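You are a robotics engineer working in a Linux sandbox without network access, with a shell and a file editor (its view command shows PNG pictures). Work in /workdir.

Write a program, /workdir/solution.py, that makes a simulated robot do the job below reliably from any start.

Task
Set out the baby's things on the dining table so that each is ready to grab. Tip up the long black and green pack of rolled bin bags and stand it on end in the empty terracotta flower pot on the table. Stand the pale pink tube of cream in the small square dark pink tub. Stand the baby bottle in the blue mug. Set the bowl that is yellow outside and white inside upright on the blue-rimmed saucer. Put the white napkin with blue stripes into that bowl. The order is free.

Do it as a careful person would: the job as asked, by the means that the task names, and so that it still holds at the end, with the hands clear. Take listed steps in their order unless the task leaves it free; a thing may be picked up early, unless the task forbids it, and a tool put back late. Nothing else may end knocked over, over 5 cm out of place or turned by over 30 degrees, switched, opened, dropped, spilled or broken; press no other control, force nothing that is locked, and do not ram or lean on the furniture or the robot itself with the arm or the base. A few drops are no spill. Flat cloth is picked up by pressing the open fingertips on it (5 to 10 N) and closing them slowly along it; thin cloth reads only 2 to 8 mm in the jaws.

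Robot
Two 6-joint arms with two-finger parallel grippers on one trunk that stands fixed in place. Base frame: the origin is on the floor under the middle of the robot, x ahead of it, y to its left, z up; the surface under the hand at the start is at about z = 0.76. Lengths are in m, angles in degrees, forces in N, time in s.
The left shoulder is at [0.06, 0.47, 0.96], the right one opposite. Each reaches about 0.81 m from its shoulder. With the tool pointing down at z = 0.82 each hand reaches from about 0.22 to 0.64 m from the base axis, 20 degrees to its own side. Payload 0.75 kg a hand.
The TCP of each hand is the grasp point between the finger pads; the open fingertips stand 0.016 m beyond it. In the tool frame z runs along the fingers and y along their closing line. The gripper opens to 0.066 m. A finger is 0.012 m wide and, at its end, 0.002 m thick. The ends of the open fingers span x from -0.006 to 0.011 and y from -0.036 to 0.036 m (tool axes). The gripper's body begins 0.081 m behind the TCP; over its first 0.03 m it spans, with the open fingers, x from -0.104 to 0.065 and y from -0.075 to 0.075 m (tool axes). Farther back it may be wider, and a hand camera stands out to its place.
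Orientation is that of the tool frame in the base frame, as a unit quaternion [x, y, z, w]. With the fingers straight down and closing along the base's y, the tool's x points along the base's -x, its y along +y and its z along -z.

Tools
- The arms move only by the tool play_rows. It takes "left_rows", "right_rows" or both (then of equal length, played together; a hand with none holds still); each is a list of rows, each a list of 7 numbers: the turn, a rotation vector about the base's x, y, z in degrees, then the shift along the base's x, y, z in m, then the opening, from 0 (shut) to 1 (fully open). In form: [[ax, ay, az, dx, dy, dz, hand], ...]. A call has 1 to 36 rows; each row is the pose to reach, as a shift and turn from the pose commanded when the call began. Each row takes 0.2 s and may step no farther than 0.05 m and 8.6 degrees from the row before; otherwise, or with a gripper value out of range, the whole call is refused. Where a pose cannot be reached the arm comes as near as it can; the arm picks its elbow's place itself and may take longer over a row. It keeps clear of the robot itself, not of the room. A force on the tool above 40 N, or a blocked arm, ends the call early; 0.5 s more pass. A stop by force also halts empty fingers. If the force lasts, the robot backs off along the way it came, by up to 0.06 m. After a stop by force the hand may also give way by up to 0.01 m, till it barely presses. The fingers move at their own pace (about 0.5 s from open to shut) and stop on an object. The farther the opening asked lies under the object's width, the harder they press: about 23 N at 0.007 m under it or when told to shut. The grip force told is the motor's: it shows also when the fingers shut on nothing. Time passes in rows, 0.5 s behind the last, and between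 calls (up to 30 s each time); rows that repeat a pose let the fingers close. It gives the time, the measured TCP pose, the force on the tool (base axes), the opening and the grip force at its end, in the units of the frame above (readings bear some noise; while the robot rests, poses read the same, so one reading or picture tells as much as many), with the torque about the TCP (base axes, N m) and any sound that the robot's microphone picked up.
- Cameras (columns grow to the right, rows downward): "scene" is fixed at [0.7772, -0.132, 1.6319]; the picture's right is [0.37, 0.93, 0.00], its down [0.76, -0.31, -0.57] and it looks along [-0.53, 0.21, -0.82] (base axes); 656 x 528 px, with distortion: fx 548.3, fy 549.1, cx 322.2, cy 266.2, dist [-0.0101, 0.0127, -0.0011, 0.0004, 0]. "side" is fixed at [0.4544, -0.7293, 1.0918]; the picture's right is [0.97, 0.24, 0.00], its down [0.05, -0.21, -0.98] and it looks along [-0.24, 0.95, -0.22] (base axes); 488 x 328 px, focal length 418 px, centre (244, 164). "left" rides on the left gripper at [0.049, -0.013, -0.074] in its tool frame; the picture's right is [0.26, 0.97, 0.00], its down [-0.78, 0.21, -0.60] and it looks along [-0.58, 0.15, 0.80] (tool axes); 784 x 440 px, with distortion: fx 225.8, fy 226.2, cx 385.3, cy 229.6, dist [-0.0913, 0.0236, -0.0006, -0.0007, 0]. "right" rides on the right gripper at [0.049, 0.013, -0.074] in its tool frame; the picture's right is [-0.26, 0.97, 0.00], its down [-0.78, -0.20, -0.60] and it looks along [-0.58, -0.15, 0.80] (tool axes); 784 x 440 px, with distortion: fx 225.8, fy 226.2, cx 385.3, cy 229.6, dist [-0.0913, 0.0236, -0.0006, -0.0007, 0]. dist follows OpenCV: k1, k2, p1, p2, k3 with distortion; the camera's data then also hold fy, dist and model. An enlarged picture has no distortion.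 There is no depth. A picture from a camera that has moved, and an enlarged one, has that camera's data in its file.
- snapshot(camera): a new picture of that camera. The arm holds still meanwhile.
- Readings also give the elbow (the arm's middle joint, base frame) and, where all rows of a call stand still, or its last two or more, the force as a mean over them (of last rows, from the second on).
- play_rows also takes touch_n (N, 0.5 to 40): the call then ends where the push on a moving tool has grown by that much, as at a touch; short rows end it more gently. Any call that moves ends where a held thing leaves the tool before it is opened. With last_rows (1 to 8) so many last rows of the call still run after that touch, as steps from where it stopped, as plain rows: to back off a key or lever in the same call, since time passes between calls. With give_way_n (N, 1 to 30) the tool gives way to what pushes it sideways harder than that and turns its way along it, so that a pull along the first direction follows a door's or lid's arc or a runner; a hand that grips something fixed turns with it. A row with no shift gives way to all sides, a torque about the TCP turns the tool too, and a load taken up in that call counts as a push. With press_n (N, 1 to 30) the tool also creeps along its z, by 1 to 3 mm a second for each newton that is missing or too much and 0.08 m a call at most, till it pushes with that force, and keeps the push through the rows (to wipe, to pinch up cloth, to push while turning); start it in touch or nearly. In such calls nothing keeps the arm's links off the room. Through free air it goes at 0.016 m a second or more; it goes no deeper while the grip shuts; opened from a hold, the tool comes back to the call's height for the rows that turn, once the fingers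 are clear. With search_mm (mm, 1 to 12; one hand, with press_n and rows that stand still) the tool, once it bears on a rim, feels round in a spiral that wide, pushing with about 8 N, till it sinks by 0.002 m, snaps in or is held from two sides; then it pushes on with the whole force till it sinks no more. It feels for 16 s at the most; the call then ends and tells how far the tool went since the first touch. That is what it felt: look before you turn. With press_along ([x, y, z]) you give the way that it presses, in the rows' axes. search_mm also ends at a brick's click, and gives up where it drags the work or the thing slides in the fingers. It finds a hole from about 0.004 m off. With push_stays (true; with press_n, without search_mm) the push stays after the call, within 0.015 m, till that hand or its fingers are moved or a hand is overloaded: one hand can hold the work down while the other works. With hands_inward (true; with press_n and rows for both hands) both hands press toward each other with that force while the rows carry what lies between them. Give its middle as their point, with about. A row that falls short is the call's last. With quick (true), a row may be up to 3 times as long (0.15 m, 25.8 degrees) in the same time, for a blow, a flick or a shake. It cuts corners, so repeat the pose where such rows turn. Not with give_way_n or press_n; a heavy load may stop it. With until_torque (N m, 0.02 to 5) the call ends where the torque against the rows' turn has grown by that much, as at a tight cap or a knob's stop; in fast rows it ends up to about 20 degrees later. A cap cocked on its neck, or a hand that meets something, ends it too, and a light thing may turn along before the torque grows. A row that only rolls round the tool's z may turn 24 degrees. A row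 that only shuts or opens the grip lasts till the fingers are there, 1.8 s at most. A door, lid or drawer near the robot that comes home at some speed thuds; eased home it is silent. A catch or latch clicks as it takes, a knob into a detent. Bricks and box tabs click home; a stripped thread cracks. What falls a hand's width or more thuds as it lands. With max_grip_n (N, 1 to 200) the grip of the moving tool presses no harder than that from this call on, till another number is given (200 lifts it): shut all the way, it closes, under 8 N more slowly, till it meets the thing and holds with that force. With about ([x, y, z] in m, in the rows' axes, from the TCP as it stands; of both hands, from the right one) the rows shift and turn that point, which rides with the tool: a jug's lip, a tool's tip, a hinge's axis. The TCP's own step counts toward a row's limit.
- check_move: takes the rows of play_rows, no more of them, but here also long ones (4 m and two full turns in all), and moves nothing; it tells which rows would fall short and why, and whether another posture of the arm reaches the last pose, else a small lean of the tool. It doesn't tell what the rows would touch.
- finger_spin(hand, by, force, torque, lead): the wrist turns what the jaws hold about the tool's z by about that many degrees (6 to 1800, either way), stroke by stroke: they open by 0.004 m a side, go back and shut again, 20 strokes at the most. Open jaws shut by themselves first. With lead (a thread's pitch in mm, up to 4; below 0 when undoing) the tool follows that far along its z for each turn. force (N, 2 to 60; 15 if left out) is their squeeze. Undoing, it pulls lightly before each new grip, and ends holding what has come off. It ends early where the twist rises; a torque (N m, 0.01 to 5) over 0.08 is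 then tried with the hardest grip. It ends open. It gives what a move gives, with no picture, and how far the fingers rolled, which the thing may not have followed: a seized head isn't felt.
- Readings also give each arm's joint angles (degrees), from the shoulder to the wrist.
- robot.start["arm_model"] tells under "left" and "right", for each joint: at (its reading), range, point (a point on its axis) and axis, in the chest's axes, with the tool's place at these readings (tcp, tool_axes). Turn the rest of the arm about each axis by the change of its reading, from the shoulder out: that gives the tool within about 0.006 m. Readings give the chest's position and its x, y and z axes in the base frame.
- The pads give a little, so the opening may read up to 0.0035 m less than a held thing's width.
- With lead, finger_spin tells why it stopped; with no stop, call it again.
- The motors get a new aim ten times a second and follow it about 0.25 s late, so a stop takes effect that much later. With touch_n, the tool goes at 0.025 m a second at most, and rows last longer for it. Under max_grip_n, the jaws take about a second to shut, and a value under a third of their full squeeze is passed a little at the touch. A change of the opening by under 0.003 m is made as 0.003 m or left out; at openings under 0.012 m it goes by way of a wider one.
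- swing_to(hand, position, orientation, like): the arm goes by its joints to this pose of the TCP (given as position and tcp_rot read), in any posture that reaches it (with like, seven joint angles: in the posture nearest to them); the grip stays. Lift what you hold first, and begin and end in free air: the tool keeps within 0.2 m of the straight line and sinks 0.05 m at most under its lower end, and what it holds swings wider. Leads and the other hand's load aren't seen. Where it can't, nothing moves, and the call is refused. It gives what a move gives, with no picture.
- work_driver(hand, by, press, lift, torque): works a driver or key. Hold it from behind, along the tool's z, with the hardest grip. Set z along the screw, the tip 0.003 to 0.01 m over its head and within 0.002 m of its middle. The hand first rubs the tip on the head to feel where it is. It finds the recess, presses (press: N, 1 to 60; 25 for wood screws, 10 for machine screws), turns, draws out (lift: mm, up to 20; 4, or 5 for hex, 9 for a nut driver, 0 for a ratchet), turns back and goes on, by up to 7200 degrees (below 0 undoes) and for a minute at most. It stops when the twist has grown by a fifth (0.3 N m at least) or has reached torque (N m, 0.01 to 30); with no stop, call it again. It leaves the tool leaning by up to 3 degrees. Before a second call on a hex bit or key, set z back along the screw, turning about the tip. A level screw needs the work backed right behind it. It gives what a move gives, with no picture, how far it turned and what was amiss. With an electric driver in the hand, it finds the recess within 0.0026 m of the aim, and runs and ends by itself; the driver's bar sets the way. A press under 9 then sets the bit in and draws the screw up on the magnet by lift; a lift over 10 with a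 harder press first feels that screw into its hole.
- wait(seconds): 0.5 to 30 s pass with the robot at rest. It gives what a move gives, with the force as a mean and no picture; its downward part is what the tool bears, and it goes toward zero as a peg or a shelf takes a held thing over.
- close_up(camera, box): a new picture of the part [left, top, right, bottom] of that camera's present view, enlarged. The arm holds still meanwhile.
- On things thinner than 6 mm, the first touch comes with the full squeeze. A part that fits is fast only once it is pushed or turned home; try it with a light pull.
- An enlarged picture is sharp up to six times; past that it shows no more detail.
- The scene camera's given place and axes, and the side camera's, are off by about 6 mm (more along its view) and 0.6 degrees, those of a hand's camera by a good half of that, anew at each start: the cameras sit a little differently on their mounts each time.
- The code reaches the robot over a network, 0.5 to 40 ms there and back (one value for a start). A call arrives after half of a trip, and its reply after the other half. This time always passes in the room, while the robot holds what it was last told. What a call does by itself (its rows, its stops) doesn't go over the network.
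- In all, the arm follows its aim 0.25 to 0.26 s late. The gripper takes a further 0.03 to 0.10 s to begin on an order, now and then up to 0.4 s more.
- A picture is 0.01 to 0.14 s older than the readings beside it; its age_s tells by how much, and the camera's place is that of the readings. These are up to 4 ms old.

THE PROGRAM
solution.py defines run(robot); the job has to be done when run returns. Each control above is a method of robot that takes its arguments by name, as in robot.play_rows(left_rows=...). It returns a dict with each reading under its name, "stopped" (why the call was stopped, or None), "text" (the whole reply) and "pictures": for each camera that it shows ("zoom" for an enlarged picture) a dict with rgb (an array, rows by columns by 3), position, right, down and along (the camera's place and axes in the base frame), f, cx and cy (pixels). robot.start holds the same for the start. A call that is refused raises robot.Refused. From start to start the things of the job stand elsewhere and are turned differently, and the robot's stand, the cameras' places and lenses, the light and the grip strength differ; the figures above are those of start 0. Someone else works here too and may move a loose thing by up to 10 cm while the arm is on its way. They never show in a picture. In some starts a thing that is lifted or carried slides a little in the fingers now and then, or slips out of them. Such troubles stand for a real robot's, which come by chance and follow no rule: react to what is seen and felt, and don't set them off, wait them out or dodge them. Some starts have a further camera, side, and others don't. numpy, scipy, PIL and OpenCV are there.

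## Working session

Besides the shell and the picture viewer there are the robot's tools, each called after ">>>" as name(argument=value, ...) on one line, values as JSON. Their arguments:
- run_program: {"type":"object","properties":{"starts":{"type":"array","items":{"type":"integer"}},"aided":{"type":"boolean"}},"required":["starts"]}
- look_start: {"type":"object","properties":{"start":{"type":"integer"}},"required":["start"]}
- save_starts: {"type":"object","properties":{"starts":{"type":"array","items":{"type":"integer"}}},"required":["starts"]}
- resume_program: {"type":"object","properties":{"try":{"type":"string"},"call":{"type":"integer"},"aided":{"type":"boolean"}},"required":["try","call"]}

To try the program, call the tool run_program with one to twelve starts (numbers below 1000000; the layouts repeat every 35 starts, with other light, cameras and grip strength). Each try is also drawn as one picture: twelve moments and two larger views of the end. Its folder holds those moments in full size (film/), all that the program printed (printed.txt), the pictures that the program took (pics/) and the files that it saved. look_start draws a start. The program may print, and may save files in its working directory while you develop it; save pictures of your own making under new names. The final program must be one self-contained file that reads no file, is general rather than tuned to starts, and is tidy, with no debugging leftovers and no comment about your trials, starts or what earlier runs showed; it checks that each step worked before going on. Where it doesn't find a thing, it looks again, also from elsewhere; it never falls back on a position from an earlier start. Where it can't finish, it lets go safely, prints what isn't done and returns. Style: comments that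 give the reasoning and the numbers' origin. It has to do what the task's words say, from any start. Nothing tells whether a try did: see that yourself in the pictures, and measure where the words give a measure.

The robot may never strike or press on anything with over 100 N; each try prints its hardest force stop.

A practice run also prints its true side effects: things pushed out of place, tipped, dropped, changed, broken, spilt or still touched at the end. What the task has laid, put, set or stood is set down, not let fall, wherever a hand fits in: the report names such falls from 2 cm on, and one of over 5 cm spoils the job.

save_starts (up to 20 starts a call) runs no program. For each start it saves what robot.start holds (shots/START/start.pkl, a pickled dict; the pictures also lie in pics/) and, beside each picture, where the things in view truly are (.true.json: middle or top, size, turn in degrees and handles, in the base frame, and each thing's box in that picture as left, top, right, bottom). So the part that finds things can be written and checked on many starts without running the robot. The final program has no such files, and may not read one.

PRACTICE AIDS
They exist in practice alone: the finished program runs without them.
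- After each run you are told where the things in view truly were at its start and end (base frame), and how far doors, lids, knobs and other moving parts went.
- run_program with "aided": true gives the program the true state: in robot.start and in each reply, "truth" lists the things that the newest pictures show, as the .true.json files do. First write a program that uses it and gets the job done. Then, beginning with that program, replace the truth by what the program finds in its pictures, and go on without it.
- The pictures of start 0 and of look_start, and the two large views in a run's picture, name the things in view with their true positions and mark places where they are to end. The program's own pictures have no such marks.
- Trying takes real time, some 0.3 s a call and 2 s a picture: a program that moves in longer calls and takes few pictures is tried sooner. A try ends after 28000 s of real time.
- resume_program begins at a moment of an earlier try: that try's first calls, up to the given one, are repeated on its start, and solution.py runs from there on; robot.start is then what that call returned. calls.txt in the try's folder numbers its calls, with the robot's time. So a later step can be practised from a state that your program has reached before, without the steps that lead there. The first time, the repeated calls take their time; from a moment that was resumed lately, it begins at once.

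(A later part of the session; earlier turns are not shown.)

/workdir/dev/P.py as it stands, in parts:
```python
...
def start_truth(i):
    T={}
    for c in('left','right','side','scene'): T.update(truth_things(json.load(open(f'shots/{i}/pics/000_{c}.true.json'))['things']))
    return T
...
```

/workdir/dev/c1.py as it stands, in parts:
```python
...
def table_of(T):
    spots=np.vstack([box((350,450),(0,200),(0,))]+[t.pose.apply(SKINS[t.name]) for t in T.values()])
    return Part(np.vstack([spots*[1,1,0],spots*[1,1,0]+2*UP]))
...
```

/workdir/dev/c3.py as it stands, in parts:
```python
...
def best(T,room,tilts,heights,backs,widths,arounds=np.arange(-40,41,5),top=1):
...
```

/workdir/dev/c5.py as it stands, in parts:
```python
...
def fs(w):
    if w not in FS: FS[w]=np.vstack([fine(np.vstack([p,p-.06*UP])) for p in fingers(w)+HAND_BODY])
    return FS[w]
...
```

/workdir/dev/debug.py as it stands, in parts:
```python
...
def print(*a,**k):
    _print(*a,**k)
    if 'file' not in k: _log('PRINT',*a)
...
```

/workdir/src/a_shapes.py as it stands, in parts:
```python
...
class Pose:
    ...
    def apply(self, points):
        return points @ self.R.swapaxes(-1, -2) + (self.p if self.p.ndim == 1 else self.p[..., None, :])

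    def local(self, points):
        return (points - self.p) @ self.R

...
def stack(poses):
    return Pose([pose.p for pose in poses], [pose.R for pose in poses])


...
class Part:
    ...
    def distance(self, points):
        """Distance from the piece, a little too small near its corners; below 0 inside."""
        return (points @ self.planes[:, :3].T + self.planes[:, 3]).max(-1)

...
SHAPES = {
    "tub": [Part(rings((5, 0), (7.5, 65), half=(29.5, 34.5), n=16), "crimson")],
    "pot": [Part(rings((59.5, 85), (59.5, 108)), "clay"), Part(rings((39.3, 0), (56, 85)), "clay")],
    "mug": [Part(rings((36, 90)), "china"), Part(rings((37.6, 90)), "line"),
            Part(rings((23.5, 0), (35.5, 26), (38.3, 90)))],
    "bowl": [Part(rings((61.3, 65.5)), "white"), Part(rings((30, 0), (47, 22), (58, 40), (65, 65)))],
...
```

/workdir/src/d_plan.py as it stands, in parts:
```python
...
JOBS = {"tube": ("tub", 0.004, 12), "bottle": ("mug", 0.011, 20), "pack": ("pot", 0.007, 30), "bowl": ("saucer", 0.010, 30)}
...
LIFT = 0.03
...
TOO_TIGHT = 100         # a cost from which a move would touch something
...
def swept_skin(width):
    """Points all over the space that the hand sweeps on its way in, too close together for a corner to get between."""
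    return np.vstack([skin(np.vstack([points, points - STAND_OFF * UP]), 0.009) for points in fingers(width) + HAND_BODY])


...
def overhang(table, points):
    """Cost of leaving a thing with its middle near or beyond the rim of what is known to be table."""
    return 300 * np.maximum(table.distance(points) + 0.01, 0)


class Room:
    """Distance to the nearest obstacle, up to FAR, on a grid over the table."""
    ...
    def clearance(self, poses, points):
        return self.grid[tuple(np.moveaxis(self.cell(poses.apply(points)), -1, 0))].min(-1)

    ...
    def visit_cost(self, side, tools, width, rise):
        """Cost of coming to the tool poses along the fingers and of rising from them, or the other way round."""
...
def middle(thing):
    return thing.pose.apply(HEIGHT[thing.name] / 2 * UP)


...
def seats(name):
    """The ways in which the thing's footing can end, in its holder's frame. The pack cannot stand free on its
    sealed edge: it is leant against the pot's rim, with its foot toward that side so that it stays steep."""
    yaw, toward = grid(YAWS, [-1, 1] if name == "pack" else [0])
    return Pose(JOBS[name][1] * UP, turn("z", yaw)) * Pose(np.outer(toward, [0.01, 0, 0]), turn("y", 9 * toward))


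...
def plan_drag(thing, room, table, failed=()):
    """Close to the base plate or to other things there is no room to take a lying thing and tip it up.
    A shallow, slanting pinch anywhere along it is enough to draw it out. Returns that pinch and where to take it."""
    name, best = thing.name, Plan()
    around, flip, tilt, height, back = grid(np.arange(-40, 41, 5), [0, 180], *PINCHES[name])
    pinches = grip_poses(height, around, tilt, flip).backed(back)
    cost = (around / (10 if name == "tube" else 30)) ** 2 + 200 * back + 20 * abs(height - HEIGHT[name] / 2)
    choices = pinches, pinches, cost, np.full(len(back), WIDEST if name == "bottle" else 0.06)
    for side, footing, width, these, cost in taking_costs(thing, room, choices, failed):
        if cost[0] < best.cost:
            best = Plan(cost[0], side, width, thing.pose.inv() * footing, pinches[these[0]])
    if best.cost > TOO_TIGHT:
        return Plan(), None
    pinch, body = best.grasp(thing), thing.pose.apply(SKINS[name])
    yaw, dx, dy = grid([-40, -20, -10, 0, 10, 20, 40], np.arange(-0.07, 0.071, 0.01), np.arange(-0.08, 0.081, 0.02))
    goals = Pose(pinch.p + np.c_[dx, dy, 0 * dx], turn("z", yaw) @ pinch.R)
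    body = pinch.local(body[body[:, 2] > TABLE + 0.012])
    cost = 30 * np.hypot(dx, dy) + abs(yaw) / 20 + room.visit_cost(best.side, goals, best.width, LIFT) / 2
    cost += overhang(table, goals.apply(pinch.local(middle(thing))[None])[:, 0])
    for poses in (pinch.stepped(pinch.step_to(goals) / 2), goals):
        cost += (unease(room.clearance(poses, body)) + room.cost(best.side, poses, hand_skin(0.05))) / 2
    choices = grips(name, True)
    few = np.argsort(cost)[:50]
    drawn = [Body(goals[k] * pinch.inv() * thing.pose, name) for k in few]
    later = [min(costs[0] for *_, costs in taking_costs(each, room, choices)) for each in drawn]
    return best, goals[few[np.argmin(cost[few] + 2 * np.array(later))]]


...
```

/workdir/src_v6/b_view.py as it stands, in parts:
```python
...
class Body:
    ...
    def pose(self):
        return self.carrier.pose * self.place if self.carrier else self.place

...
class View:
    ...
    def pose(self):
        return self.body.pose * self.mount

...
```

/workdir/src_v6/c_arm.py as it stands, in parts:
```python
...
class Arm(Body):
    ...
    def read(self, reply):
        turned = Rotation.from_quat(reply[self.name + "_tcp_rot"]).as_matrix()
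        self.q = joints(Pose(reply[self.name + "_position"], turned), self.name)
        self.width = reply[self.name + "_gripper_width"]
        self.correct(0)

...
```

```bash
cd /workdir && cat src/e_world.py; cat dev/c5.py; cat dev/c6.py
```

```text
# ------------------------------------------------------------ what is where

# Things in the order in which they are sought: those of a colour of their own first.
PLAIN, OTHERS = ["pot", "tub", "tissue box", "mug", "tube", "bottle"], ["saucer", "bowl", "pack"]
# How far from the middle of its holder's opening (m) and how far from upright (degrees) a thing can be when it is in.
PLAY = {"tube": (0.04, 35), "bottle": (0.02, 16), "pack": (0.045, 21), "bowl": (0.014, 9)}
FOUND, SURE = 0.33, 0.62        # merits; wrong places stay under the first, clear views reach the second


def swung(thing):
    """Poses that a held thing can take by swinging about the closing line and sliding down."""
    swing, slide = grid(np.arange(-60, 61, 5), [0, 0.008, 0.016, 0.024])
    poses = thing.carrier.pose * Pose(R=turn("y", swing)) * thing.place
    return poses.backed(slide * np.sign(thing.pose.R[2, 2]))


def in_holder(name, holder):
    """Poses of a thing that stands or leans in its holder, whichever way it is turned."""
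    lean, toward, yaw = grid({"pack": [0, 10, 20], "tube": [0, 15], "bottle": [0, 6], "bowl": [0]}[name],
                             np.arange(0, 360, 45), np.arange(0, SYMMETRY.get(name, 1), 30))
    keep = (lean > 0) | (toward == 0)
    return (holder.pose * Pose(JOBS[name][1] * UP, turn("z", toward) @ turn("y", lean) @ turn("z", yaw - toward)))[keep]


class World:
    """The poses of all things, cameras and hands, kept up to date from pictures."""

    def __init__(self, robot):
        self.robot, self.things, self.views = robot, {}, []
        self.moves = 0          # counts the times that a thing turned out to be elsewhere
        self.lost = {}          # things as they were when they slipped from the hand or from sight
        self.table, self.napkin_stowed = None, False
        pictures = robot.start["pictures"]
        self.arms = {side: Arm(robot, side) for side in SHOULDER}
        self.cameras = [Body(camera_pose(pictures[name]), name) for name in ("scene", "side") if name in pictures]
        # The task sheet's figures for the cameras; for the joints, what adds up to its 2 to 6 degrees.
        self.doubt = Doubt({camera: np.diag(np.r_[np.radians([0.6] * 3), 0.005, 0.005, 0.01] ** 2) for camera in self.cameras})
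        for arm in self.arms.values():
            self.doubt.reset(arm, np.diag(np.radians([1.5, 2, 2.5, 3, 3.5, 2.5]) ** 2))

    def all(self, *but):
        return [thing for name, thing in self.things.items() if name not in but]

    def missing(self):
        return [name for name in PLAIN + OTHERS if name not in self.things]

    def lose(self, name):
        self.lost[name] = self.things.pop(name)
        self.lost[name].hand_to(None)

    def undone(self):
        return [name for name in JOBS if not self.seated(name)] + ["napkin"] * (not self.napkin_stowed)

    def view(self, body):
        picture = self.robot.snapshot(camera=body.name)["pictures"][body.name]
        view = View(picture, body, body.mount if isinstance(body, Arm) else Pose())
        for arm in self.arms.values():
            for points in map(arm.pose.apply, fingers(arm.width)) if arm is body else arm.pieces():
                view.cover(points, 7 if arm is body else 3)
        return view

    def survey(self):
        """The first look: find what is plain to see from above, then line up each further camera on that."""
        views = self.views = [self.view(body) for body in self.cameras + list(self.arms.values())]
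        for name in PLAIN:
            self.seek(name, views[:1])
        for count in range(2, len(views) + 1):
            newest = views[count - 1]
            fit(views[:count], self.all(), self.all(), self.doubt, (20, 12, 6), {newest.body: aim(newest, self.all())})
        for arm in self.arms.values():
            arm.travelled = np.zeros(6)
        self.review(PLAIN)
        # The table surely reaches from its middle as far as the things on it.
        spots = np.vstack([box((350, 450), (0, 200), (0,))] + [thing.pose.apply(SKINS[thing.name]) for thing in self.all()])
        self.table = Part(np.vstack([spots * [1, 1, 0], spots * [1, 1, 0] + 2 * UP]))

    def look(self, arm, *watched):
        """Correct all poses from new pictures of the fixed cameras and of this hand's.

        The watched things are those that the hand is about to meet: they are checked more strictly."""
        for each in self.arms.values():     # the joints' offsets change with the posture
            self.doubt.widen(each, np.diag((np.radians(0.1) + 0.025 * np.minimum(each.travelled, 0.8)) ** 2))
            each.travelled = np.zeros(6)
        for thing in self.all():
            self.doubt.widen(thing, thing.leeway(3 if thing.carrier is arm or thing.name in watched else 0.7))
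        self.views = [self.view(body) for body in self.cameras + [arm]]
        fit(self.views, self.all(), self.all(), self.doubt, (22, 14, 8, 4, 2))
        self.review(watched)

    def review(self, watched):
        """Seek anew what is still missing, or does not show where it should."""
        changed = False
        for name in PLAIN + OTHERS:
            if name in self.things:
                shown = np.array([support([view], self.things[name], self.all()) for view in self.views])
                share, total = shown[shown[:, 1] > 5].T
                if not len(share) or (np.average(share, weights=total) > 0.6 if name in watched else share.max() > 0.45):
                    continue
            changed |= self.seek(name, self.views)
        if changed:
            fit(self.views, self.all(), self.all(), self.doubt, (10, 5, 2))

    def whereabouts(self, name, views):
        """The ways in which a thing can be placed, the likeliest first: each a carrier and some poses."""
        thing, holder = self.things.get(name), self.things.get(JOBS[name][0]) if name in JOBS else None
        if thing and isinstance(thing.carrier, Arm):
            yield thing.carrier, [rough_fit(name, swung(thing)[part::4], np.zeros((1, 3)), views)[1] for part in range(4)]
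            return
        if thing:
            yield thing.carrier, [thing.pose]
        last = thing or self.lost.get(name)
        if holder and last:
            yield holder, [rough_fit(name, in_holder(name, holder), square(0.02), views)[1]]
        # A holder that has been filled was seen from close by, and cannot be far from there.
        filled = thing and any(other.carrier is thing for other in self.all())
        for near in ([middle(last)] if last else []) + ([] if filled else [None]):
            for lying in [name == "pack"] + [True] * (name in ("tube", "bottle") and len(views) > 1):
                yield None, on_table(name, views, lying, near)

    def seek(self, name, views):
        """Search for a thing, and take it to be where it fits clearly better than at its old place."""
        thing, others, found = self.things.get(name), self.all(name), None
        score = max(FOUND, merit(views, thing, self.all()) + 0.06) if thing else FOUND
        # What was put in its holder and still shows its colour there is given up only for a clear sight of it elsewhere.
        settled = thing and thing.carrier and not absent(views, thing, self.all())
        for carrier, poses in self.whereabouts(name, views):
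            fits, candidate = best_of(name, poses, carrier, views, others, max(score, SURE if settled and not carrier else 0))
            if candidate:
                score, found = fits, candidate
            if found and score > SURE:
                break
        if found:
            last = thing or self.lost.get(name)
            # The tube's two ends look alike; but it topples away from its foot, and the way that it leant.
            if name == "tube" and found.lying and last:
                if found.pose.R[:, 2] @ (last.pose.apply(HEIGHT[name] * UP) + middle(found) - 2 * last.pose.p) < 0:
                    found.place = found.place * end_for_end(name)
            thing = self.things.setdefault(name, found)
            self.moves += thing is found or apart(thing.pose, found.pose) > 0.01
            thing.carrier, thing.place = found.carrier, found.place
            self.doubt.reset(thing, thing.leeway(6 if thing.carrier else 25))
        return found is not None

    def lose_doubtful(self):
        """Give up the places that the newest pictures contradict, so that those things are sought from elsewhere."""
        for thing in self.all(*[each.carrier.name for each in self.all() if each.carrier]):
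            share, total = support(self.views, thing, self.all())
            if total > 20 and share < (0.3 if absent(self.views, thing, self.all()) else 0.12):
                self.lose(thing.name)

    def seated(self, name):
        """Whether the thing stands in (or on) its holder: foot down, near the middle, and steep enough."""
        holder, height, _ = JOBS[name]
        if name not in self.things or holder not in self.things or isinstance(self.things[name].carrier, Arm):
            return False
        foot = self.things[holder].pose.inv() * min(footings(self.things[name]), key=lambda end: end.p[2])
        off, lean = PLAY[name]
        at_rim = foot.apply((HEIGHT[holder] - height) * UP)
        return np.hypot(*at_rim[:2]) < off and foot.p[2] < height + 0.018 and foot.R[2, 2] > np.cos(np.radians(lean))

    def stripes(self, height, hidden_by):
        """Points of a level plane where the newest pictures show thin blue lines on white."""
        points = np.stack(np.meshgrid(np.arange(0.19, 0.72, 0.002), np.arange(-0.3, 0.6, 0.002), height), -1)[:, :, 0]
        found = np.zeros(points.shape[:2], bool)
        for view in (view for view in self.views if view.steep):
            masked = copy.copy(view)
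            masked.free = view.free.copy()
            for thing in hidden_by:
                for part in SHAPES[thing.name]:
                    masked.cover(thing.pose.apply(part.points), 3)
            uv = view.project(points)
            tone = sample(view.tone, uv)
            # A stripe is 5 mm wide and lowers both colour ratios; the tablecloth's green stitches only the first.
            ground = cv2.morphologyEx(tone[..., :2], cv2.MORPH_CLOSE, np.ones((8, 8)))
            white = (abs(ground - [0.04, 0.0]) < [0.12, 0.16]).all(2) & (tone[..., 2] > -1.1)
            line = white & (ground - tone[..., :2] > [0.07, 0.035]).all(2) & (tone[..., :2].max(2) < 0)
            line &= sample(masked.free, uv) > 0.99
            _, pieces, sizes, _ = cv2.connectedComponentsWithStats(line.astype(np.uint8))
            found |= line & (sizes[pieces, cv2.CC_STAT_AREA] >= 20)
        return points, found

    def napkin(self):
        """Points all over the napkin where it lies on the table; none if it is not seen there."""
        points, found = self.stripes(TABLE + 0.004, self.all())
        cloth = cv2.morphologyEx(found.astype(np.uint8), cv2.MORPH_CLOSE, np.ones((21, 21)))    # stripes are 31 mm apart
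        count, patches = cv2.connectedComponents(cv2.morphologyEx(cloth, cv2.MORPH_OPEN, np.ones((7, 7))))
        sizes = np.bincount(patches[found & (patches > 0)], minlength=count)
        return points[(patches == sizes.argmax()) & (sizes.max() > 100)]        # one stripe covers about 130 cells

    def napkin_at_bowl(self):
        """From the hand's picture of the bowl from above: the share of its opening that shows stripes, and the
        cloth that lies out over the rim, as level offsets from the middle, each times the area that it stands for."""
        view = self.views[-1]
        angle, radius = np.meshgrid(np.radians(np.arange(0, 360, 3)), np.arange(0.01, 0.11, 0.001))
        outward = np.stack([np.cos(angle), np.sin(angle), 0 * angle], -1)
        uv = view.project(self.things["bowl"].pose.p + HEIGHT["bowl"] * UP + radius[..., None] * outward)
        seen = sample(view.free, uv) > 0.99
        stripes = seen & (sample(view.like("stripe"), uv) > 0.5)
        # The yellow rim parts the white inside from the tablecloth's pale border, except where cloth covers it.
        pale = seen & (sample(view.like("napkin"), uv) > 0.5) & (cv2.dilate(stripes.astype(np.uint8), np.ones((33, 11))) > 0)
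        over = np.minimum.accumulate(pale | (radius < 0.06)) & (radius > 0.067)
        area = radius * np.radians(3) * 0.001
        return np.average(stripes[radius < 0.06], weights=area[radius < 0.06]), (outward * area[..., None])[over]
import sys; sys.path.insert(0,'dev')
import P
from P import *
from c1 import table_of
def fine(points,sp=.003):
    sh=np.random.default_rng(0).dirichlet([0.5]*3,3000); d=(sh@points[ConvexHull(points).simplices]).reshape(-1,3)
    return np.vstack([points,d[np.unique(np.round(d/sp),axis=0,return_index=True)[1]]])
FS={}
def fs(w):
    if w not in FS: FS[w]=np.vstack([fine(np.vstack([p,p-.06*UP])) for p in fingers(w)+HAND_BODY])
    return FS[w]
def true_clear(T,g,w,dx):
    Pn=g.apply(fs(w)); out={'plate':np.hypot(np.maximum(Pn[:,0]-dx-PLATE_EDGE[0],0),np.maximum(Pn[:,2]-PLATE_EDGE[1],0)).min(),'table':Pn[:,2].min()-TABLE}
    for n,t in T.items():
        if n!='pack':
            near=Pn[np.linalg.norm(Pn-mid(t),axis=1)<.13]
            if len(near): out[n]=min(part.distance(t.pose.local(near)).min() for part in SHAPES[n] if part.planes is not None)
    return ' '.join('%s %.0f'%(n,v*1000) for n,v in sorted(out.items(),key=lambda kv:kv[1]) if v<.007)
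for i in map(int,sys.argv[2:]):
  for dx in eval(sys.argv[1]):
    T=start_truth(i); t0=time.time()
    for t in T.values(): t.place=t.place.shifted(np.array([dx,0,0]))
    table=table_of(T)
    for n in('tube','bottle'): T[n].place=T[JOBS[n][0]].pose*seats(n)[0]
    room=Room([t for t in T.values() if t is not T['pack']]); pk=T['pack']; drags=[]; out='%2d %+.0f:'%(i,dx*1000)
    for _ in range(7):
        p=plan_move(pk,T['pot'],room)
        if p.cost>25 and len(drags)<3:
            d,g=plan_drag(pk,room,table,drags)
            if d.cost+10<p.cost and apart(d.grasp(pk),g)>.005:
                drags.append(d); out+=' drag %.0f [%s] by %s [%s];'%(d.cost,true_clear(T,d.grasp(pk),d.width,dx),np.round((g.p-d.grasp(pk).p)[:2]*1000).astype(int),true_clear(T,g,d.width,dx))
                pk.place=g*d.grasp(pk).inv()*pk.pose; continue
        out+=' TAKE %.0f [%s]'%(p.cost,p.side and true_clear(T,p.grasp(pk),p.width,dx)); break
    print(out,'%.0fs'%(time.time()-t0),flush=True)
import sys; sys.path.insert(0,'dev')
import P
from P import *
import copy
res=[]
for i in map(int,sys.argv[1:]):
    r=P._R(); r.start=pickle.load(open(f'shots/{i}/start.pkl','rb')); T=start_truth(i); row=[]
    for ns in (0,1):
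        w=World(r); w.cameras=w.cameras[:2-ns]; w.survey()
        def sh(w): return np.median([mid(t)-mid(T[n]) for n,t in w.things.items() if n in T],0)[:2]*1000
        row.append(sh(w)[0])
        keep=[(b,b.place) for b in w.all()+w.cameras]; offs=[(a,a.offset.copy()) for a in w.arms.values()]; M=w.doubt.matrix.copy()
        for zlow,ztop in ((775,835),(775,None)):
            for b,p in keep: b.place=p
            for a,o in offs: a.correct(o-a.offset)
            w.doubt.matrix=M.copy()
            SHAPES['plate']=[Part(box((180,181),(-550,550),(zlow,ztop or 900)),'black')]
            plate=Body(Pose(),'plate'); V=w.views[:len(w.cameras)]
            fit(V,w.all()+[plate],w.all(),w.doubt,(14,8,4))
            row+=[sh(w)[0],support(V,plate,w.all())[0]*100]
    print(i,np.round(row,1),flush=True); res.append(row)
res=np.array(res); print('mean',res.mean(0)); print('sd',res.std(0))
```

```bash
cd /workdir && cat src/b_view.py
```

```text
# ----------------------------------------------------------------- pictures

# Colours as ranges of log(R/G), log(G/B) and log brightness, after the picture has been
# balanced so that the yellow tablecloth reads CLOTH. That takes out exposure and colour cast.
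CLOTH = np.array([0.10, 0.32, 0.0])
COLOURS = {
    "crimson": [((0.7, 9), (-9, 0.05), (-9, 9))],
    "clay": [((0.40, 1.1), (0.22, 9), (-9, 0.3))],
    "white": [((-0.02, 0.14), (-0.02, 0.20), (-0.6, 9))],
    "china": [((-0.02, 0.16), (0.02, 0.23), (-1.5, 9))],
    "pink": [((0.14, 0.55), (-0.2, 0.10), (-0.8, 9))],
    "salmon": [((0.17, 0.6), (-0.02, 0.19), (-0.8, 9))],
    "green": [((-9, -0.15), (0.25, 9), (-9, 9))],
    "wrapper": [((-9, -0.1), (0.2, 9), (-9, 9)), ((-9, 0.22), (-0.3, 0.15), (-9, -0.8)), ((-9, 0.35), (-0.3, 0.33), (-9, -1.3))],
    "black": [((-9, 0.7), (-0.5, 0.6), (-9, -0.75))],
    "blue": [((-9, -0.15), (-9, -0.45), (-9, 9))],
    "stripe": [((-0.4, -0.07), (-0.45, -0.06), (-1.3, 9))],
    "napkin": [((-0.4, 0.14), (-0.45, 0.16), (-1.1, 9))],
}
SOFT = np.array([0.05, 0.06, 0.3])      # over this much beyond its range a colour fades out


def sample(image, uv):
    flat = uv.reshape(len(uv), -1, 2).astype(np.float32)
    return cv2.remap(image, flat, None, cv2.INTER_LINEAR).reshape(uv.shape[:-1] + image.shape[2:])


class Body:
    """Something whose pose is estimated: a thing or a camera. It may ride on a carrier (a hand, a pot)."""

    def __init__(self, pose, name=None):
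        self.name, self.carrier, self.place = name, None, pose

    @property
    def pose(self):
        return self.carrier.pose * self.place if self.carrier else self.place

    def hand_to(self, carrier):
        self.carrier, self.place = carrier, carrier.pose.inv() * self.pose if carrier else self.pose

    def basis(self):
        """Turn and shift, in base axes, for each of the six numbers that correct the pose."""
        return np.kron(np.eye(2), self.pose.R)

    def correct(self, step):
        self.place = self.place * Pose(step[3:], rotation(step[:3]))

    @property
    def lying(self):
        return abs(self.pose.R[2, 2]) < 0.5

    def spread(self, degrees, mm):
        """Covariance of those six numbers, for a doubt about and along the base's axes."""
        sigma = np.r_[np.radians(degrees) * np.ones(3), np.ones(3) * mm / 1000]
        return self.basis().T @ np.diag(sigma ** 2) @ self.basis()

    def leeway(self, mm):
        """The same for a move of about `mm`, in the ways that are open to a thing where it is."""
        if isinstance(self.carrier, Arm):       # between the pads it mostly swings about the closing line
            link = np.kron(np.eye(2), self.place.R.T)
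            link[3:, :3] = self.place.R.T @ np.cross(self.place.p, np.eye(3))
            sigma = mm * np.r_[np.radians([0.8, 2, 0.8]), 0.001, 0.0004, 0.001]
            return link @ np.diag(sigma ** 2) @ link.T
        if self.carrier:
            return self.spread(mm, mm)
        yaw = mm if self.lying or self.name in SYMMETRY else 0.02       # on the table it slides, turns or rolls
        roll = np.radians(mm) * (self.lying and self.name == "pack")
        return self.spread(np.array([0.02, 0.02, yaw]), np.array([mm, mm, 0.05])) + np.diag([0, 0, roll ** 2, 0, 0, 0])


class Doubt:
    """Joint covariance of the poses of some bodies."""

    def __init__(self, spreads):
        self.columns, self.matrix = {}, np.zeros((0, 0))
        for body, spread in spreads.items():
            self.reset(body, spread)

    def reset(self, body, spread):
        if body not in self.columns:
            self.columns[body] = slice(len(self.matrix), len(self.matrix) + 6)
            self.matrix = np.pad(self.matrix, (0, 6))
        self.matrix[self.columns[body]] = self.matrix[:, self.columns[body]] = 0
        self.widen(body, spread)

    def widen(self, body, spread):
        self.matrix[self.columns[body], self.columns[body]] += spread


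def camera_pose(picture):
    axes = np.array([picture["right"], picture["down"], picture["along"]], float).T
    return Pose(picture["position"], Rotation.from_matrix(axes).as_matrix())


class View:
    """One picture, taken by a camera that sits at `mount` on `body`."""

    def __init__(self, picture, body, mount=Pose()):
        self.body, self.mount = body, mount
        self.f = np.array([picture["f"], picture.get("fy", picture["f"])])
        self.centre = np.array([picture["cx"], picture["cy"]])
        self.dist = np.array(picture.get("dist", np.zeros(5)))
        self.rgb = cv2.GaussianBlur(picture["rgb"].astype(np.float32), (0, 0), 0.7)
        self.light = cv2.GaussianBlur(picture["rgb"].astype(np.float32) ** 2, (0, 0), 0.7)
        self.free = np.pad(np.ones(np.array(self.rgb.shape[:2]) - 6, np.float32), 3)
        self.maps = {}
        r, g, b = np.log(self.rgb + 12).transpose(2, 0, 1)     # 12: keeps the grain of dark pixels small
        self.tone = np.dstack([r - g, g - b, (r + g + b) / 3])
        self.tone += (CLOTH - self.cloth_tone()).astype(np.float32)

    @property
    def pose(self):
        return self.body.pose * self.mount

    @property
    def steep(self):
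        """Whether it looks down on the table; from the side, things and lines run together."""
        return self.pose.R[2, 2] < -0.45

    def cloth_tone(self):
        grid = np.stack(np.meshgrid(np.arange(0.25, 0.75, 0.01), np.arange(-0.2, 0.42, 0.01), TABLE), -1)
        tones = sample(self.tone, self.project(grid.reshape(-1, 3)))
        yellow = (abs(tones[:, 0] - 0.1) < 0.16) & (abs(tones[:, 1] - 0.37) < 0.2) & (tones[:, 2] > 4.2)
        return np.median(tones[yellow], 0) if yellow.sum() > 30 else CLOTH + [0, 0, 5.1]

    def pixels(self, local):
        """Pixels of points in the camera's frame; points behind it land far outside the picture."""
        x, y = (np.clip(local[..., i] / np.maximum(local[..., 2], 1e-3), -4, 4) for i in (0, 1))
        k1, k2, p1, p2, k3 = self.dist
        r2 = x * x + y * y
        k = 1 + r2 * (k1 + r2 * (k2 + r2 * k3))
        k += 2 * (p1 * y + p2 * x)
        return np.stack([(x * k + p2 * r2) * self.f[0] + self.centre[0], (y * k + p1 * r2) * self.f[1] + self.centre[1]], -1)

    def project(self, points):
        return self.pixels(self.pose.local(points))

    def like(self, colour):
        """How much each pixel looks like the colour, 0 to 1. For "line": how blue and dark it is."""
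        if colour not in self.maps:
            if colour == "line":
                self.maps[colour] = self.tone @ np.float32([-1, -1, -0.7])
            else:
                fits = []
                for ranges in np.array(COLOURS[colour], np.float32):
                    beyond = np.maximum(ranges[:, 0] - self.tone, self.tone - ranges[:, 1]) / SOFT
                    fits.append(np.clip(1 - np.maximum.reduce(list(beyond.transpose(2, 0, 1))), 0, 1))
                self.maps[colour] = np.max(fits, 0).astype(np.float32)
        return self.maps[colour]

    def outline(self, points, count):
        """Points along the outline of a convex set: in space, in pixels, and their outward normals."""
        pose = self.pose
        nearness = 1 / np.linalg.norm(points - pose.p, axis=1, keepdims=True)
        rays = (points - pose.p) * nearness
        # The hull is taken as seen straight on, so that it is right also for things beside the camera.
        ahead = unit(rays.mean(0))
        across = unit(np.array([ahead[1], -ahead[0], 0]) + 1e-6)
        flat = rays @ np.c_[across, np.cross(ahead, across)] / np.maximum(rays @ ahead, 0.02)[:, None]
        loop = cv2.convexHull(flat.astype(np.float32), returnPoints=False)[:, 0]
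        corners = np.c_[rays, nearness][np.r_[loop, loop[0]]]
        run = np.r_[0, np.cumsum(np.linalg.norm(np.diff(corners[:, :3], axis=0), axis=1))]
        at = ((np.arange(count) + 0.5) / count + np.array([[0], [0.002], [-0.002]])) * run[-1]
        mixed = np.stack([np.interp(at, run, column) for column in corners.T], -1)
        on = pose.p + mixed[..., :3] / mixed[..., 3:]
        uv = self.pixels(pose.local(on))
        along = (uv[1] - uv[2]) / (np.linalg.norm(uv[1] - uv[2], axis=1, keepdims=True) + 1e-9)
        return on[0], uv[0], along[:, ::-1] * [1, -1]

    def cover(self, points, margin):
        """Mark what lies behind a piece of the robot as not seen."""
        depth = self.pose.local(points)[:, 2]
        if depth.max() > 0.02:
            forward = np.maximum(0.005 - depth, 0)[:, None] * self.pose.R[:, 2]
            polygon = np.clip(self.outline(points + forward, 300)[1], -3000, 3000).astype(np.int32)
            cv2.fillPoly(self.free, [polygon], 0)
            cv2.polylines(self.free, [polygon], True, 0, 2 * margin)

    def contrast(self, colour, uv, normal, gap):
        """How well the pixels `gap` to either side of the points fit an outline of the colour, 0 to 1."""
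        image = self.like(colour)
        inside, outside = sample(image, uv - gap * normal), sample(image, uv + gap * normal)
        if colour == "line":        # the blue lines stand out by 0.1 to 0.5, by distance
            return np.clip((sample(image, uv) - np.maximum(inside, outside)) / 0.12, 0, 1)
        return np.clip(inside - outside, 0, 1)


class Trace:
    """The stretches of one part's outline that nothing hides in a view."""

    def __init__(self, view, thing, part, things):
        self.view, self.thing, self.colour = view, thing, part.colour
        eye = view.pose.p
        size = part.radius * view.f[0] / np.linalg.norm(thing.pose.apply(part.middle) - eye)
        count = int(np.clip(1.2 * size, 24, 80))
        points, uv, normal = view.outline(thing.pose.apply(part.points), count)
        depth = view.pose.local(points)[:, 2]
        seen = (sample(view.free, uv) > 0.99) & (depth > 0.02)
        sight = (eye - points) / np.linalg.norm(eye - points, axis=1, keepdims=True)
        for other in things if seen.any() else ():
            for piece in SHAPES[other.name]:
                if piece is part or piece.planes is None:
                    continue
                if np.linalg.norm(np.cross(other.pose.apply(piece.middle) - points, sight), axis=1).min() > piece.radius + 0.003:
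                    continue
                if other is not thing:
                    start, grown = points + 0.004 * sight, 0.002
                elif piece.colour == part.colour:       # no edge shows in front of the same colour either
                    start, grown = points - 0.2 * sight, -0.0005
                else:
                    start, grown = points + 0.004 * sight, -0.0005
                seen &= ~piece.blocks(other.pose.local(start), other.pose.local(eye), grown)
        self.points, self.uv, self.normal = points[seen], uv[seen], normal[seen]
        self.weight = min(1.0, 30 / count)          # neighbouring points share their errors
        self.scale = view.f[0] / np.maximum(depth[seen], 0.05) / 1000           # pixels per mm
        self.gap = np.maximum(1.8, 2.2 * self.scale * (self.colour == "line"))[:, None, None]

    def match(self, reach):
        """For each point: pixels along its normal to the best edge within reach, and how good that is."""
        steps = np.arange(-reach - 1, reach + 1.1, 0.5)
        normal = self.normal[:, None]
        uv = self.uv[:, None] + steps[:, None] * normal
        fits = self.view.contrast(self.colour, uv, normal, self.gap) * sample(self.view.free, uv)
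        if self.colour == "line":
            blue = self.view.like("line")
            peak = 2 * sample(blue, uv) - sample(blue, uv - self.gap * normal) - sample(blue, uv + self.gap * normal)
        else:
            peak = np.linalg.norm(sample(self.view.light, uv + 0.7 * normal) - sample(self.view.light, uv - 0.7 * normal), axis=2)
        # The colour says which edge it is, the steepest change says exactly where it lies.
        top = np.zeros(peak.shape, bool)
        top[:, 1:-1] = (peak[:, 1:-1] >= peak[:, 2:]) & (peak[:, 1:-1] > peak[:, :-2])
        fits = cv2.dilate(fits, np.ones((1, 3))) * top
        best = (fits * np.maximum(peak, 0) ** 0.3 * np.exp(-0.5 * (steps / (1.2 * reach)) ** 2)).argmax(1)
        rows, best = np.arange(len(best)), np.clip(best, 1, len(steps) - 2)
        a, b, c = (peak[rows, best + k] for k in (-1, 0, 1))
        fine = np.clip((c - a) / np.maximum(2 * b - a - c, 1e-6) / 4, -0.25, 0.25)
        return steps[best] + fine, fits[rows, best]


def traces(views, wanted, things):
    found = [Trace(view, thing, part, things) for view in views for thing in wanted
             for part in SHAPES[thing.name] if part.colour]
    return [trace for trace in found if len(trace.points) > 2]


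def support(views, thing, things):
    """Share of the thing's expected outline that the pictures show, and on how many points that rests."""
    hits = total = 0.0
    for trace in traces(views, [thing], things):
        offset, fits = trace.match(3)
        hits += trace.weight * (np.minimum(1.5 * fits, 1) * (abs(offset) < 1.3 + 0.8 * trace.scale)).sum()
        total += trace.weight * len(fits)
    return hits / max(total, 1), total


def absent(views, thing, things):
    """Whether the pictures show other colours where the thing should be. A missing outline alone does not
    tell that: there is none where the black pack is seen against the black plate."""
    right = total = 0.0
    for trace in traces(views, [thing], things):
        if trace.colour != "line":
            inside = trace.uv - (1.5 + 2 * trace.scale[:, None]) * trace.normal
            right += trace.weight * sample(trace.view.like(trace.colour), inside).sum()
            total += trace.weight * len(inside)
    return right < 0.5 * total - 3


def fit(views, wanted, things, doubt, reaches, guesses=None):
    """Correct the bodies in `doubt` until the outlines of the `wanted` things lie on the edges in the pictures.

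    Robust least squares, a round for each of the `reaches` (mm), with the doubt as its prior;
    the doubt shrinks by what the pictures tell."""
    prior = normal = np.linalg.inv(doubt.matrix)
    moved = np.zeros(len(prior))
    for body, step in (guesses or {}).items():
        body.correct(step)
        moved[doubt.columns[body]] = step
    for reach in reaches:
        rows, offsets, weights, widths = [], [], [], []
        for trace in traces(views, wanted, things):
            pixels = max(3, round(reach * max(np.median(trace.scale), 0.5)))
            offset, fits = trace.match(pixels)
            slope = ((trace.view.project(trace.points + 1e-4 * np.eye(3)[:, None]) - trace.uv) * trace.normal).sum(2).T / 1e-4
            row = np.zeros((len(offset), len(prior)))
            for body, sign in ((trace.thing, 1), (trace.thing.carrier, 1), (trace.view.body, -1)):
                if body in doubt.columns:
                    lever = trace.points - body.pose.p
                    row[:, doubt.columns[body]] += sign * np.c_[np.cross(lever, slope), slope] @ body.basis()
            sigma = np.hypot(0.7, 0.7 * trace.scale)        # grain of the picture, and 0.7 mm of the shapes
            rows.append(row)
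            offsets.append(offset)
            weights.append(fits * trace.weight / sigma ** 2)
            widths.append(np.maximum(sigma, pixels / 4))
        if not rows:
            break
        J, offset, weight, width = (np.concatenate(v) for v in (rows, offsets, weights, widths))
        step = np.zeros(len(prior))
        for widen in (3, 2, 1.5, 1, 1, 1):
            w = weight / (1 + ((offset - J @ step) / (widen * 1.5 * width)) ** 2) ** 2
            normal = J.T @ (w[:, None] * J) + prior
            step = np.linalg.solve(normal, J.T @ (w * offset) - prior @ moved)
        moved += step
        for body, column in doubt.columns.items():
            body.correct(step[column])
    doubt.matrix = np.linalg.inv(normal)


def merit(views, thing, things):
    """The support, marked down where little of the thing can be seen."""
    share, total = support(views, thing, things)
    return share * total / (total + 10)


CELL = 0.005        # step of the searches


def square(half):
    """Level shifts that fill a square."""
    within = np.arange(-half, half - 1e-9, CELL)
    return np.c_[tuple(grid(within, within, [0.0]))]


def rough_fit(name, poses, offsets, views):
    """Try each of the poses with each of the offsets. Returns the best score and its pose."""
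    scores = np.zeros((len(poses.p), len(offsets)))
    for view in views:
        gap = 1.5 + CELL * view.f[0] / max(np.linalg.norm(poses.p.mean(0) - view.pose.p), 0.15)
        for part in SHAPES[name]:
            if part.colour:
                points, _, normal = map(np.array, zip(*(view.outline(each, 20) for each in poses.apply(part.points))))
                uv = view.project(points[:, None] + offsets[:, None])
                scores += (view.contrast(part.colour, uv, normal[:, None], gap) * sample(view.free, uv)).sum(2)
    pose, offset = np.unravel_index(scores.argmax(), scores.shape)
    return scores.max(), poses[pose].shifted(offsets[offset])


def on_table(name, views, lying, near=None):
    """The likeliest poses of a thing anywhere on the table, or within 0.15 m of `near`."""
    tile = 0.06
    offsets = square(tile / 2)
    key = [part for part in SHAPES[name] if part.colour not in (None, "line")][-1]
    yaws = np.arange(0, 360, 12) if lying else np.arange(0, SYMMETRY.get(name, 1), 20)
    # Outlines are only tried on the tiles where most of the views show the thing's own colour.
    tiles = np.c_[tuple(grid(np.arange(0.23, 0.76, tile), np.arange(-0.27, 0.6, tile)))]
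    tiles = tiles[(tiles < [0.52, 0.35]).any(1)]        # the far left corner holds soft toys, as pink as the tube
    if near is not None:
        tiles = tiles[np.linalg.norm(tiles - near[:2], axis=1) < 0.15]
    height = TABLE + (LYING[name][1] if lying else key.middle[2])
    spots = np.c_[tiles, np.full(len(tiles), height)][:, None] + 1.5 * offsets
    shown = sum(sample(view.like(key.colour), view.project(spots)) for view in views) if len(tiles) else spots[..., 0]
    promise = np.sort(shown, axis=1)[:, -6:].mean(1)
    tiles = tiles[np.argsort(-promise)[:min((promise > 0.5).sum(), 360 // len(yaws))]]
    peaks = [rough_fit(name, resting(name, lying, x, y, yaws), offsets, views) for x, y in tiles]
    return [pose for _, pose in sorted(peaks, key=lambda peak: -peak[0])[:4]]


def seen_through(views, thing, others):
    """Whether the pictures show outlines that the thing would hide, more than by chance. Then it is
    not there, however well it fits: from above, the empty saucer passes for a bowl."""
    hits = total = 0.0
    for other in others:
        if np.linalg.norm(other.pose.p - thing.pose.p) < 0.25:
            for sign, things in ((1, others), (-1, others + [thing])):
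                share, count = support(views, other, things)
                hits, total = hits + sign * share * count, total + sign * count
    return hits > 12 + 0.3 * total


def best_of(name, poses, carrier, views, others, score):
    """Fit the thing from each of the poses. Returns the best merit and the thing as it was fitted,
    or None for the thing if no merit is over `score`."""
    best = None
    for pose in poses:
        thing = Body(pose, name)
        thing.hand_to(carrier)
        things = others + [thing]
        fit(views, [thing], things, Doubt({thing: thing.leeway(6 if carrier else 15)}), (12, 7, 4))
        fits = merit(views, thing, things)
        if fits > score and np.prod(support([view for view in views if view.steep], thing, things)) > 6:
            if not seen_through(views, thing, others):
                score, best = fits, thing
    return score, best


def true_mount(pictures, mount):
    """How a hand's camera truly sits, from the open fingers in its pictures, and how well they fit that.

    The black fingers only show against a bright ground, so each pixel is taken from the picture where it is brightest."""
    brightest = dict(pictures[0], rgb=np.max([picture["rgb"] for picture in pictures], 0))
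    hand = camera_pose(brightest) * mount.inv()
    view, tips = View(brightest, Body(hand), mount), Body(hand, "fingers")
    fit([view], [tips], [tips], Doubt({tips: tips.spread(0.35, 3.5)}), (8, 5, 3, 2, 1))
    return tips.pose.inv() * view.pose, support([view], tips, [tips])[0]


def aim(view, things):
    """First guess for a camera that is far off: the correction that turns it, by up to 9 degrees
    about each axis, so that the outlines fit best."""
    found, pose = traces([view], things, things), view.body.pose
    best = np.zeros(3)
    for degrees, gap in ((np.arange(-9, 9.1, 1.5), 5), (np.arange(-1.5, 1.6, 0.5), 2.5)):
        turns = best + np.radians(np.stack(np.meshgrid(degrees, degrees, degrees[::2]), -1).reshape(-1, 3)) @ pose.R.T
        score = -0.05 * (np.degrees(turns) ** 2).sum(1)
        for trace in found:
            uv = view.project(Pose(pose.p, rotation(-turns)).apply(trace.points - pose.p))
            score += trace.weight * (view.contrast(trace.colour, uv, trace.normal, gap) * sample(view.free, uv)).sum(1)
        best = turns[score.argmax()]
    return np.linalg.solve(view.body.basis(), np.r_[best, 0, 0, 0])
```

```bash
cd /workdir && python3 - <<'E'
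import re
p='src/d_plan.py'; s=open(p).read()
old='''    cost = 30 * np.hypot(dx, dy) + abs(yaw) / 20 + room.visit_cost(best.side, goals, best.width, LIFT) / 2
    cost += overhang(table, goals.apply(pinch.local(middle(thing))[None])[:, 0])
'''
new='''    leaving = room.visit_cost(best.side, goals, best.width, LIFT)
    cost = 30 * np.hypot(dx, dy) + abs(yaw) / 20 + np.where(leaving > TOO_TIGHT, np.inf, leaving / 2)
    cost += overhang(table, goals.apply(pinch.local(middle(thing))[None])[:, 0])
'''
assert old in s
s=s.replace(old,new); open(p,'w').write(s)
E
nproc; cat dev/P.py | head -60
for i in 32 27 1 19 18 21 29; do (OMP_NUM_THREADS=1 python3 dev/c5.py "(-.006,0,.004)" $i > /tmp/c5_$i.txt 2>&1 &) ; done; sleep 200; cat /tmp/c5_*.txt
```

```text
2
import glob
for _f in sorted(glob.glob('/workdir/%s/[a-z]_*.py'%__import__('os').environ.get('SRC','src'))): exec(compile(open(_f).read(),_f,'exec'))
import pickle,json,time
np.set_printoptions(precision=2,suppress=True,linewidth=200)
NAMES={'roll of bin bags':'pack','flower pot':'pot','hand cream tube':'tube','sponge caddy':'tub','baby bottle':'bottle','tea mug':'mug','breakfast bowl':'bowl','saucer':'saucer','tissue box':'tissue box'}
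def truth_things(T):
    out={}
    for t in T:
        if t['name'] in NAMES and 'centre' in t:
            n=NAMES[t['name']]; x,y=t['centre'][:2]
            if n=='mug': x-=.0143*np.cos(np.radians(t['yaw'])); y-=.0143*np.sin(np.radians(t['yaw']))
            out[n]=Body(resting(n,n=='pack',x,y,t['yaw']+90*(n=='tissue box')),n)
    return out
def start_truth(i):
    T={}
    for c in('left','right','side','scene'): T.update(truth_things(json.load(open(f'shots/{i}/pics/000_{c}.true.json'))['things']))
    return T
def mid(t): return t.pose.apply(np.array([0,0,HEIGHT[t.name]/2]))
def draw(view,things,k=1,match=True):
    im=cv2.resize(np.clip(view.rgb[...,::-1]*(0.5+0.5*view.free[...,None]),0,255).astype(np.uint8),None,fx=k,fy=k,interpolation=cv2.INTER_CUBIC)
    for t in traces([view],things,things):
        off,fits=t.match(3)
        for u,o,f,sc in zip(t.uv,off,fits,t.scale):
            cv2.circle(im,tuple((((u+.5)*k-.5)*16).astype(int).tolist()),16,(0,255,0) if f>.3 and abs(o)<1.3+.8*sc else (0,0,255),-1,cv2.LINE_AA,4)
    return im
class _R:
    def snapshot(s,camera): return s.start
def saved_world(i):
    things,cams,arms=pickle.load(open('view/worlds.pkl','rb'))[i]
    r=_R(); r.start=pickle.load(open(f'shots/{i}/start.pkl','rb')); w=World.__new__(World); w.robot=r
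    w.things={n:Body(Pose(*v),n) for n,v in things.items()}; w.cameras=[Body(Pose(*v),n) for n,v in zip(('scene','side'),cams)]
    w.arms={s:Arm(r,s) for s in arms}
    for s,a in w.arms.items(): a.correct(arms[s][0]); a.mount=Pose(*arms[s][1:])
    return w,[w.view(b) for b in w.cameras+list(w.arms.values())]
 1 -6: drag 23 [tube 5 tub 6] by [10 20] [tube 5]; TAKE 22 [table 1] 55s
 1 +0: drag 15 [plate 5] by [10  0] [tub 3 pot 6]; TAKE 27 [table 3 tub 4 plate 5] 101s
 1 +4: drag 14 [plate 4] by [10  0] [tub 4 pot 6]; TAKE 25 [table 3 tub 4 plate 5] 36s
18 -6: drag 16 [] by [20  0] [tub 4 tube 6]; drag 12 [] by [  0 -80] []; TAKE 24 [table 3 tub 6] 108s
18 +0: drag 13 [] by [ 20 -20] [tube 3 tub 4]; TAKE 13 [table 4] 58s
18 +4: drag 12 [plate 5] by [ 10 -40] []; TAKE 17 [table 4] 30s
19 -6: drag 31 [tub 4 table 5] by [10  0] [tub 4 table 5 tube 6]; TAKE 15 [] 63s
19 +0: drag 15 [] by [20 20] [pot -2 tube 2 tub 6]; drag 8 [] by [10 20] []; TAKE 18 [table 4] 105s
21 -6: drag 17 [] by [10  0] [tub 7]; drag 12 [] by [20 20] [tub 4 tube 7]; TAKE 16 [] 108s
21 +0: drag 12 [] by [10  0] [tub 7]; TAKE 24 [table 1] 56s
21 +4: drag 10 [plate 7] by [10  0] []; TAKE 17 [table 4] 31s
27 -6: drag 33 [table 3] by [60 20] [table 3 pot 6]; TAKE 6 [] 52s
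27 +0: drag 21 [table 2 pot 6] by [50 20] [table 2]; TAKE 6 [] 52s
27 +4: drag 15 [table 6 plate 7] by [30 20] [table 6]; TAKE 14 [table 4] 52s
29 -6: drag 15 [] by [20  0] []; TAKE 25 [table 0 tub 7] 59s
29 +0: drag 11 [] by [20  0] []; TAKE 17 [table 6] 58s
29 +4: drag 9 [] by [20  0] []; TAKE 14 [table 6] 51s
32 -6: drag 21 [table 7] by [30 20] [table 7]; TAKE 11 [table 4] 53s
32 +0: drag 14 [] by [40 20] []; TAKE 7 [] 51s
32 +4: drag 10 [] by [20  0] []; TAKE 10 [table 4] 50s
```

```bash
cd /workdir && cat > dev/c7.py <<'E'
import sys; sys.argv=[sys.argv[0],'()']+sys.argv[1:]
exec(open('dev/c5.py').read().split('for i in map')[0])
i=19
T=start_truth(i); table=table_of(T)
for n in('tube','bottle'): T[n].place=T[JOBS[n][0]].pose*seats(n)[0]
room=Room([t for t in T.values() if t is not T['pack']]); pk=T['pack']
d,g=plan_drag(pk,room,table,[])
G=stack([g,g])
print(d.cost,room.visit_cost(d.side,G,d.width,LIFT), room.clearance(G,swept_skin(d.width)), room.clearance(G,fs(d.width)), len(swept_skin(d.width)))
Pn=g.apply(fs(d.width)); t=T['pot']
dd=np.min([p.distance(t.pose.local(Pn)) for p in SHAPES['pot']],0); k=dd.argmin(); print(dd[k],fs(d.width)[k],t.pose.local(Pn[k]))
Pn=g.apply(swept_skin(d.width)); dd=np.min([p.distance(t.pose.local(Pn)) for p in SHAPES['pot']],0); k2=dd.argmin(); print(dd[k2],swept_skin(d.width)[k2])
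print(np.sort(np.linalg.norm(swept_skin(d.width)-fs(d.width)[k],axis=1))[:4])
E
OMP_NUM_THREADS=1 python3 dev/c7.py
```

```text
15.406893658980895 [21.77 21.77] [0. 0.] [-0. -0.] 3007
-0.0015693046459170704 [ 0.06  0.03 -0.09] [ 0.02 -0.05  0.11]
0.0007894230005144054 [ 0.06  0.02 -0.09]
[0.   0.   0.01 0.01]
```

```bash
cd /workdir && python3 - <<'E'
p='src/d_plan.py'; s=open(p).read()
s=s.replace("np.where(leaving > TOO_TIGHT, np.inf, leaving / 2)","np.where(leaving > TOO_TIGHT, np.inf, leaving)")
open(p,'w').write(s)
E
rm /tmp/c5_*; (OMP_NUM_THREADS=1 python3 dev/c5.py "(-.004,0)" 1 19 18 21 > /tmp/c5_a.txt 2>&1 &) ; OMP_NUM_THREADS=1 python3 dev/c5.py "(-.004,0)" 32 27 29 > /tmp/c5_b.txt 2>&1; sleep 45; cat /tmp/c5_*.txt
```

```text
 1 -4: drag 20 [tube 5 tub 6] by [10 20] [tube 5]; TAKE 20 [table 1] 18s
 1 +0: drag 15 [plate 5] by [10  0] [tub 3 pot 6]; TAKE 27 [table 3 tub 4 plate 5] 26s
19 -4: drag 21 [] by [20 20] [pot -2 tube 2 tub 6]; drag 9 [] by [10  0] []; TAKE 25 [table 4] 26s
19 +0: drag 15 [] by [10  0] [tube 3 tub 7]; drag 10 [] by [  0 -20] [tube 6]; TAKE 24 [table 4] 30s
18 -4: drag 16 [] by [20  0] [tub 4 tube 6]; TAKE 23 [table 3] 18s
18 +0: drag 13 [] by [ 20 -20] [tube 3 tub 4]; TAKE 13 [table 4] 18s
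32 -4: drag 20 [table 2] by [50 20] [table 2 tub 5]; TAKE 7 [table 6] 17s
32 +0: drag 14 [] by [30 20] []; TAKE 8 [] 13s
27 -4: drag 24 [table 2 pot 6] by [50 20] [table 2]; TAKE 7 [] 15s
27 +0: drag 21 [table 2 pot 6] by [50 20] [table 2]; TAKE 6 [] 13s
29 -4: drag 14 [table 5] by [10 20] [table 5 pot 7]; drag 21 [plate 5 tube 6] by [ 10 -20] [tube 4]; TAKE 23 [] 26s
29 +0: drag 11 [] by [20  0] []; TAKE 17 [table 6] 16s
```

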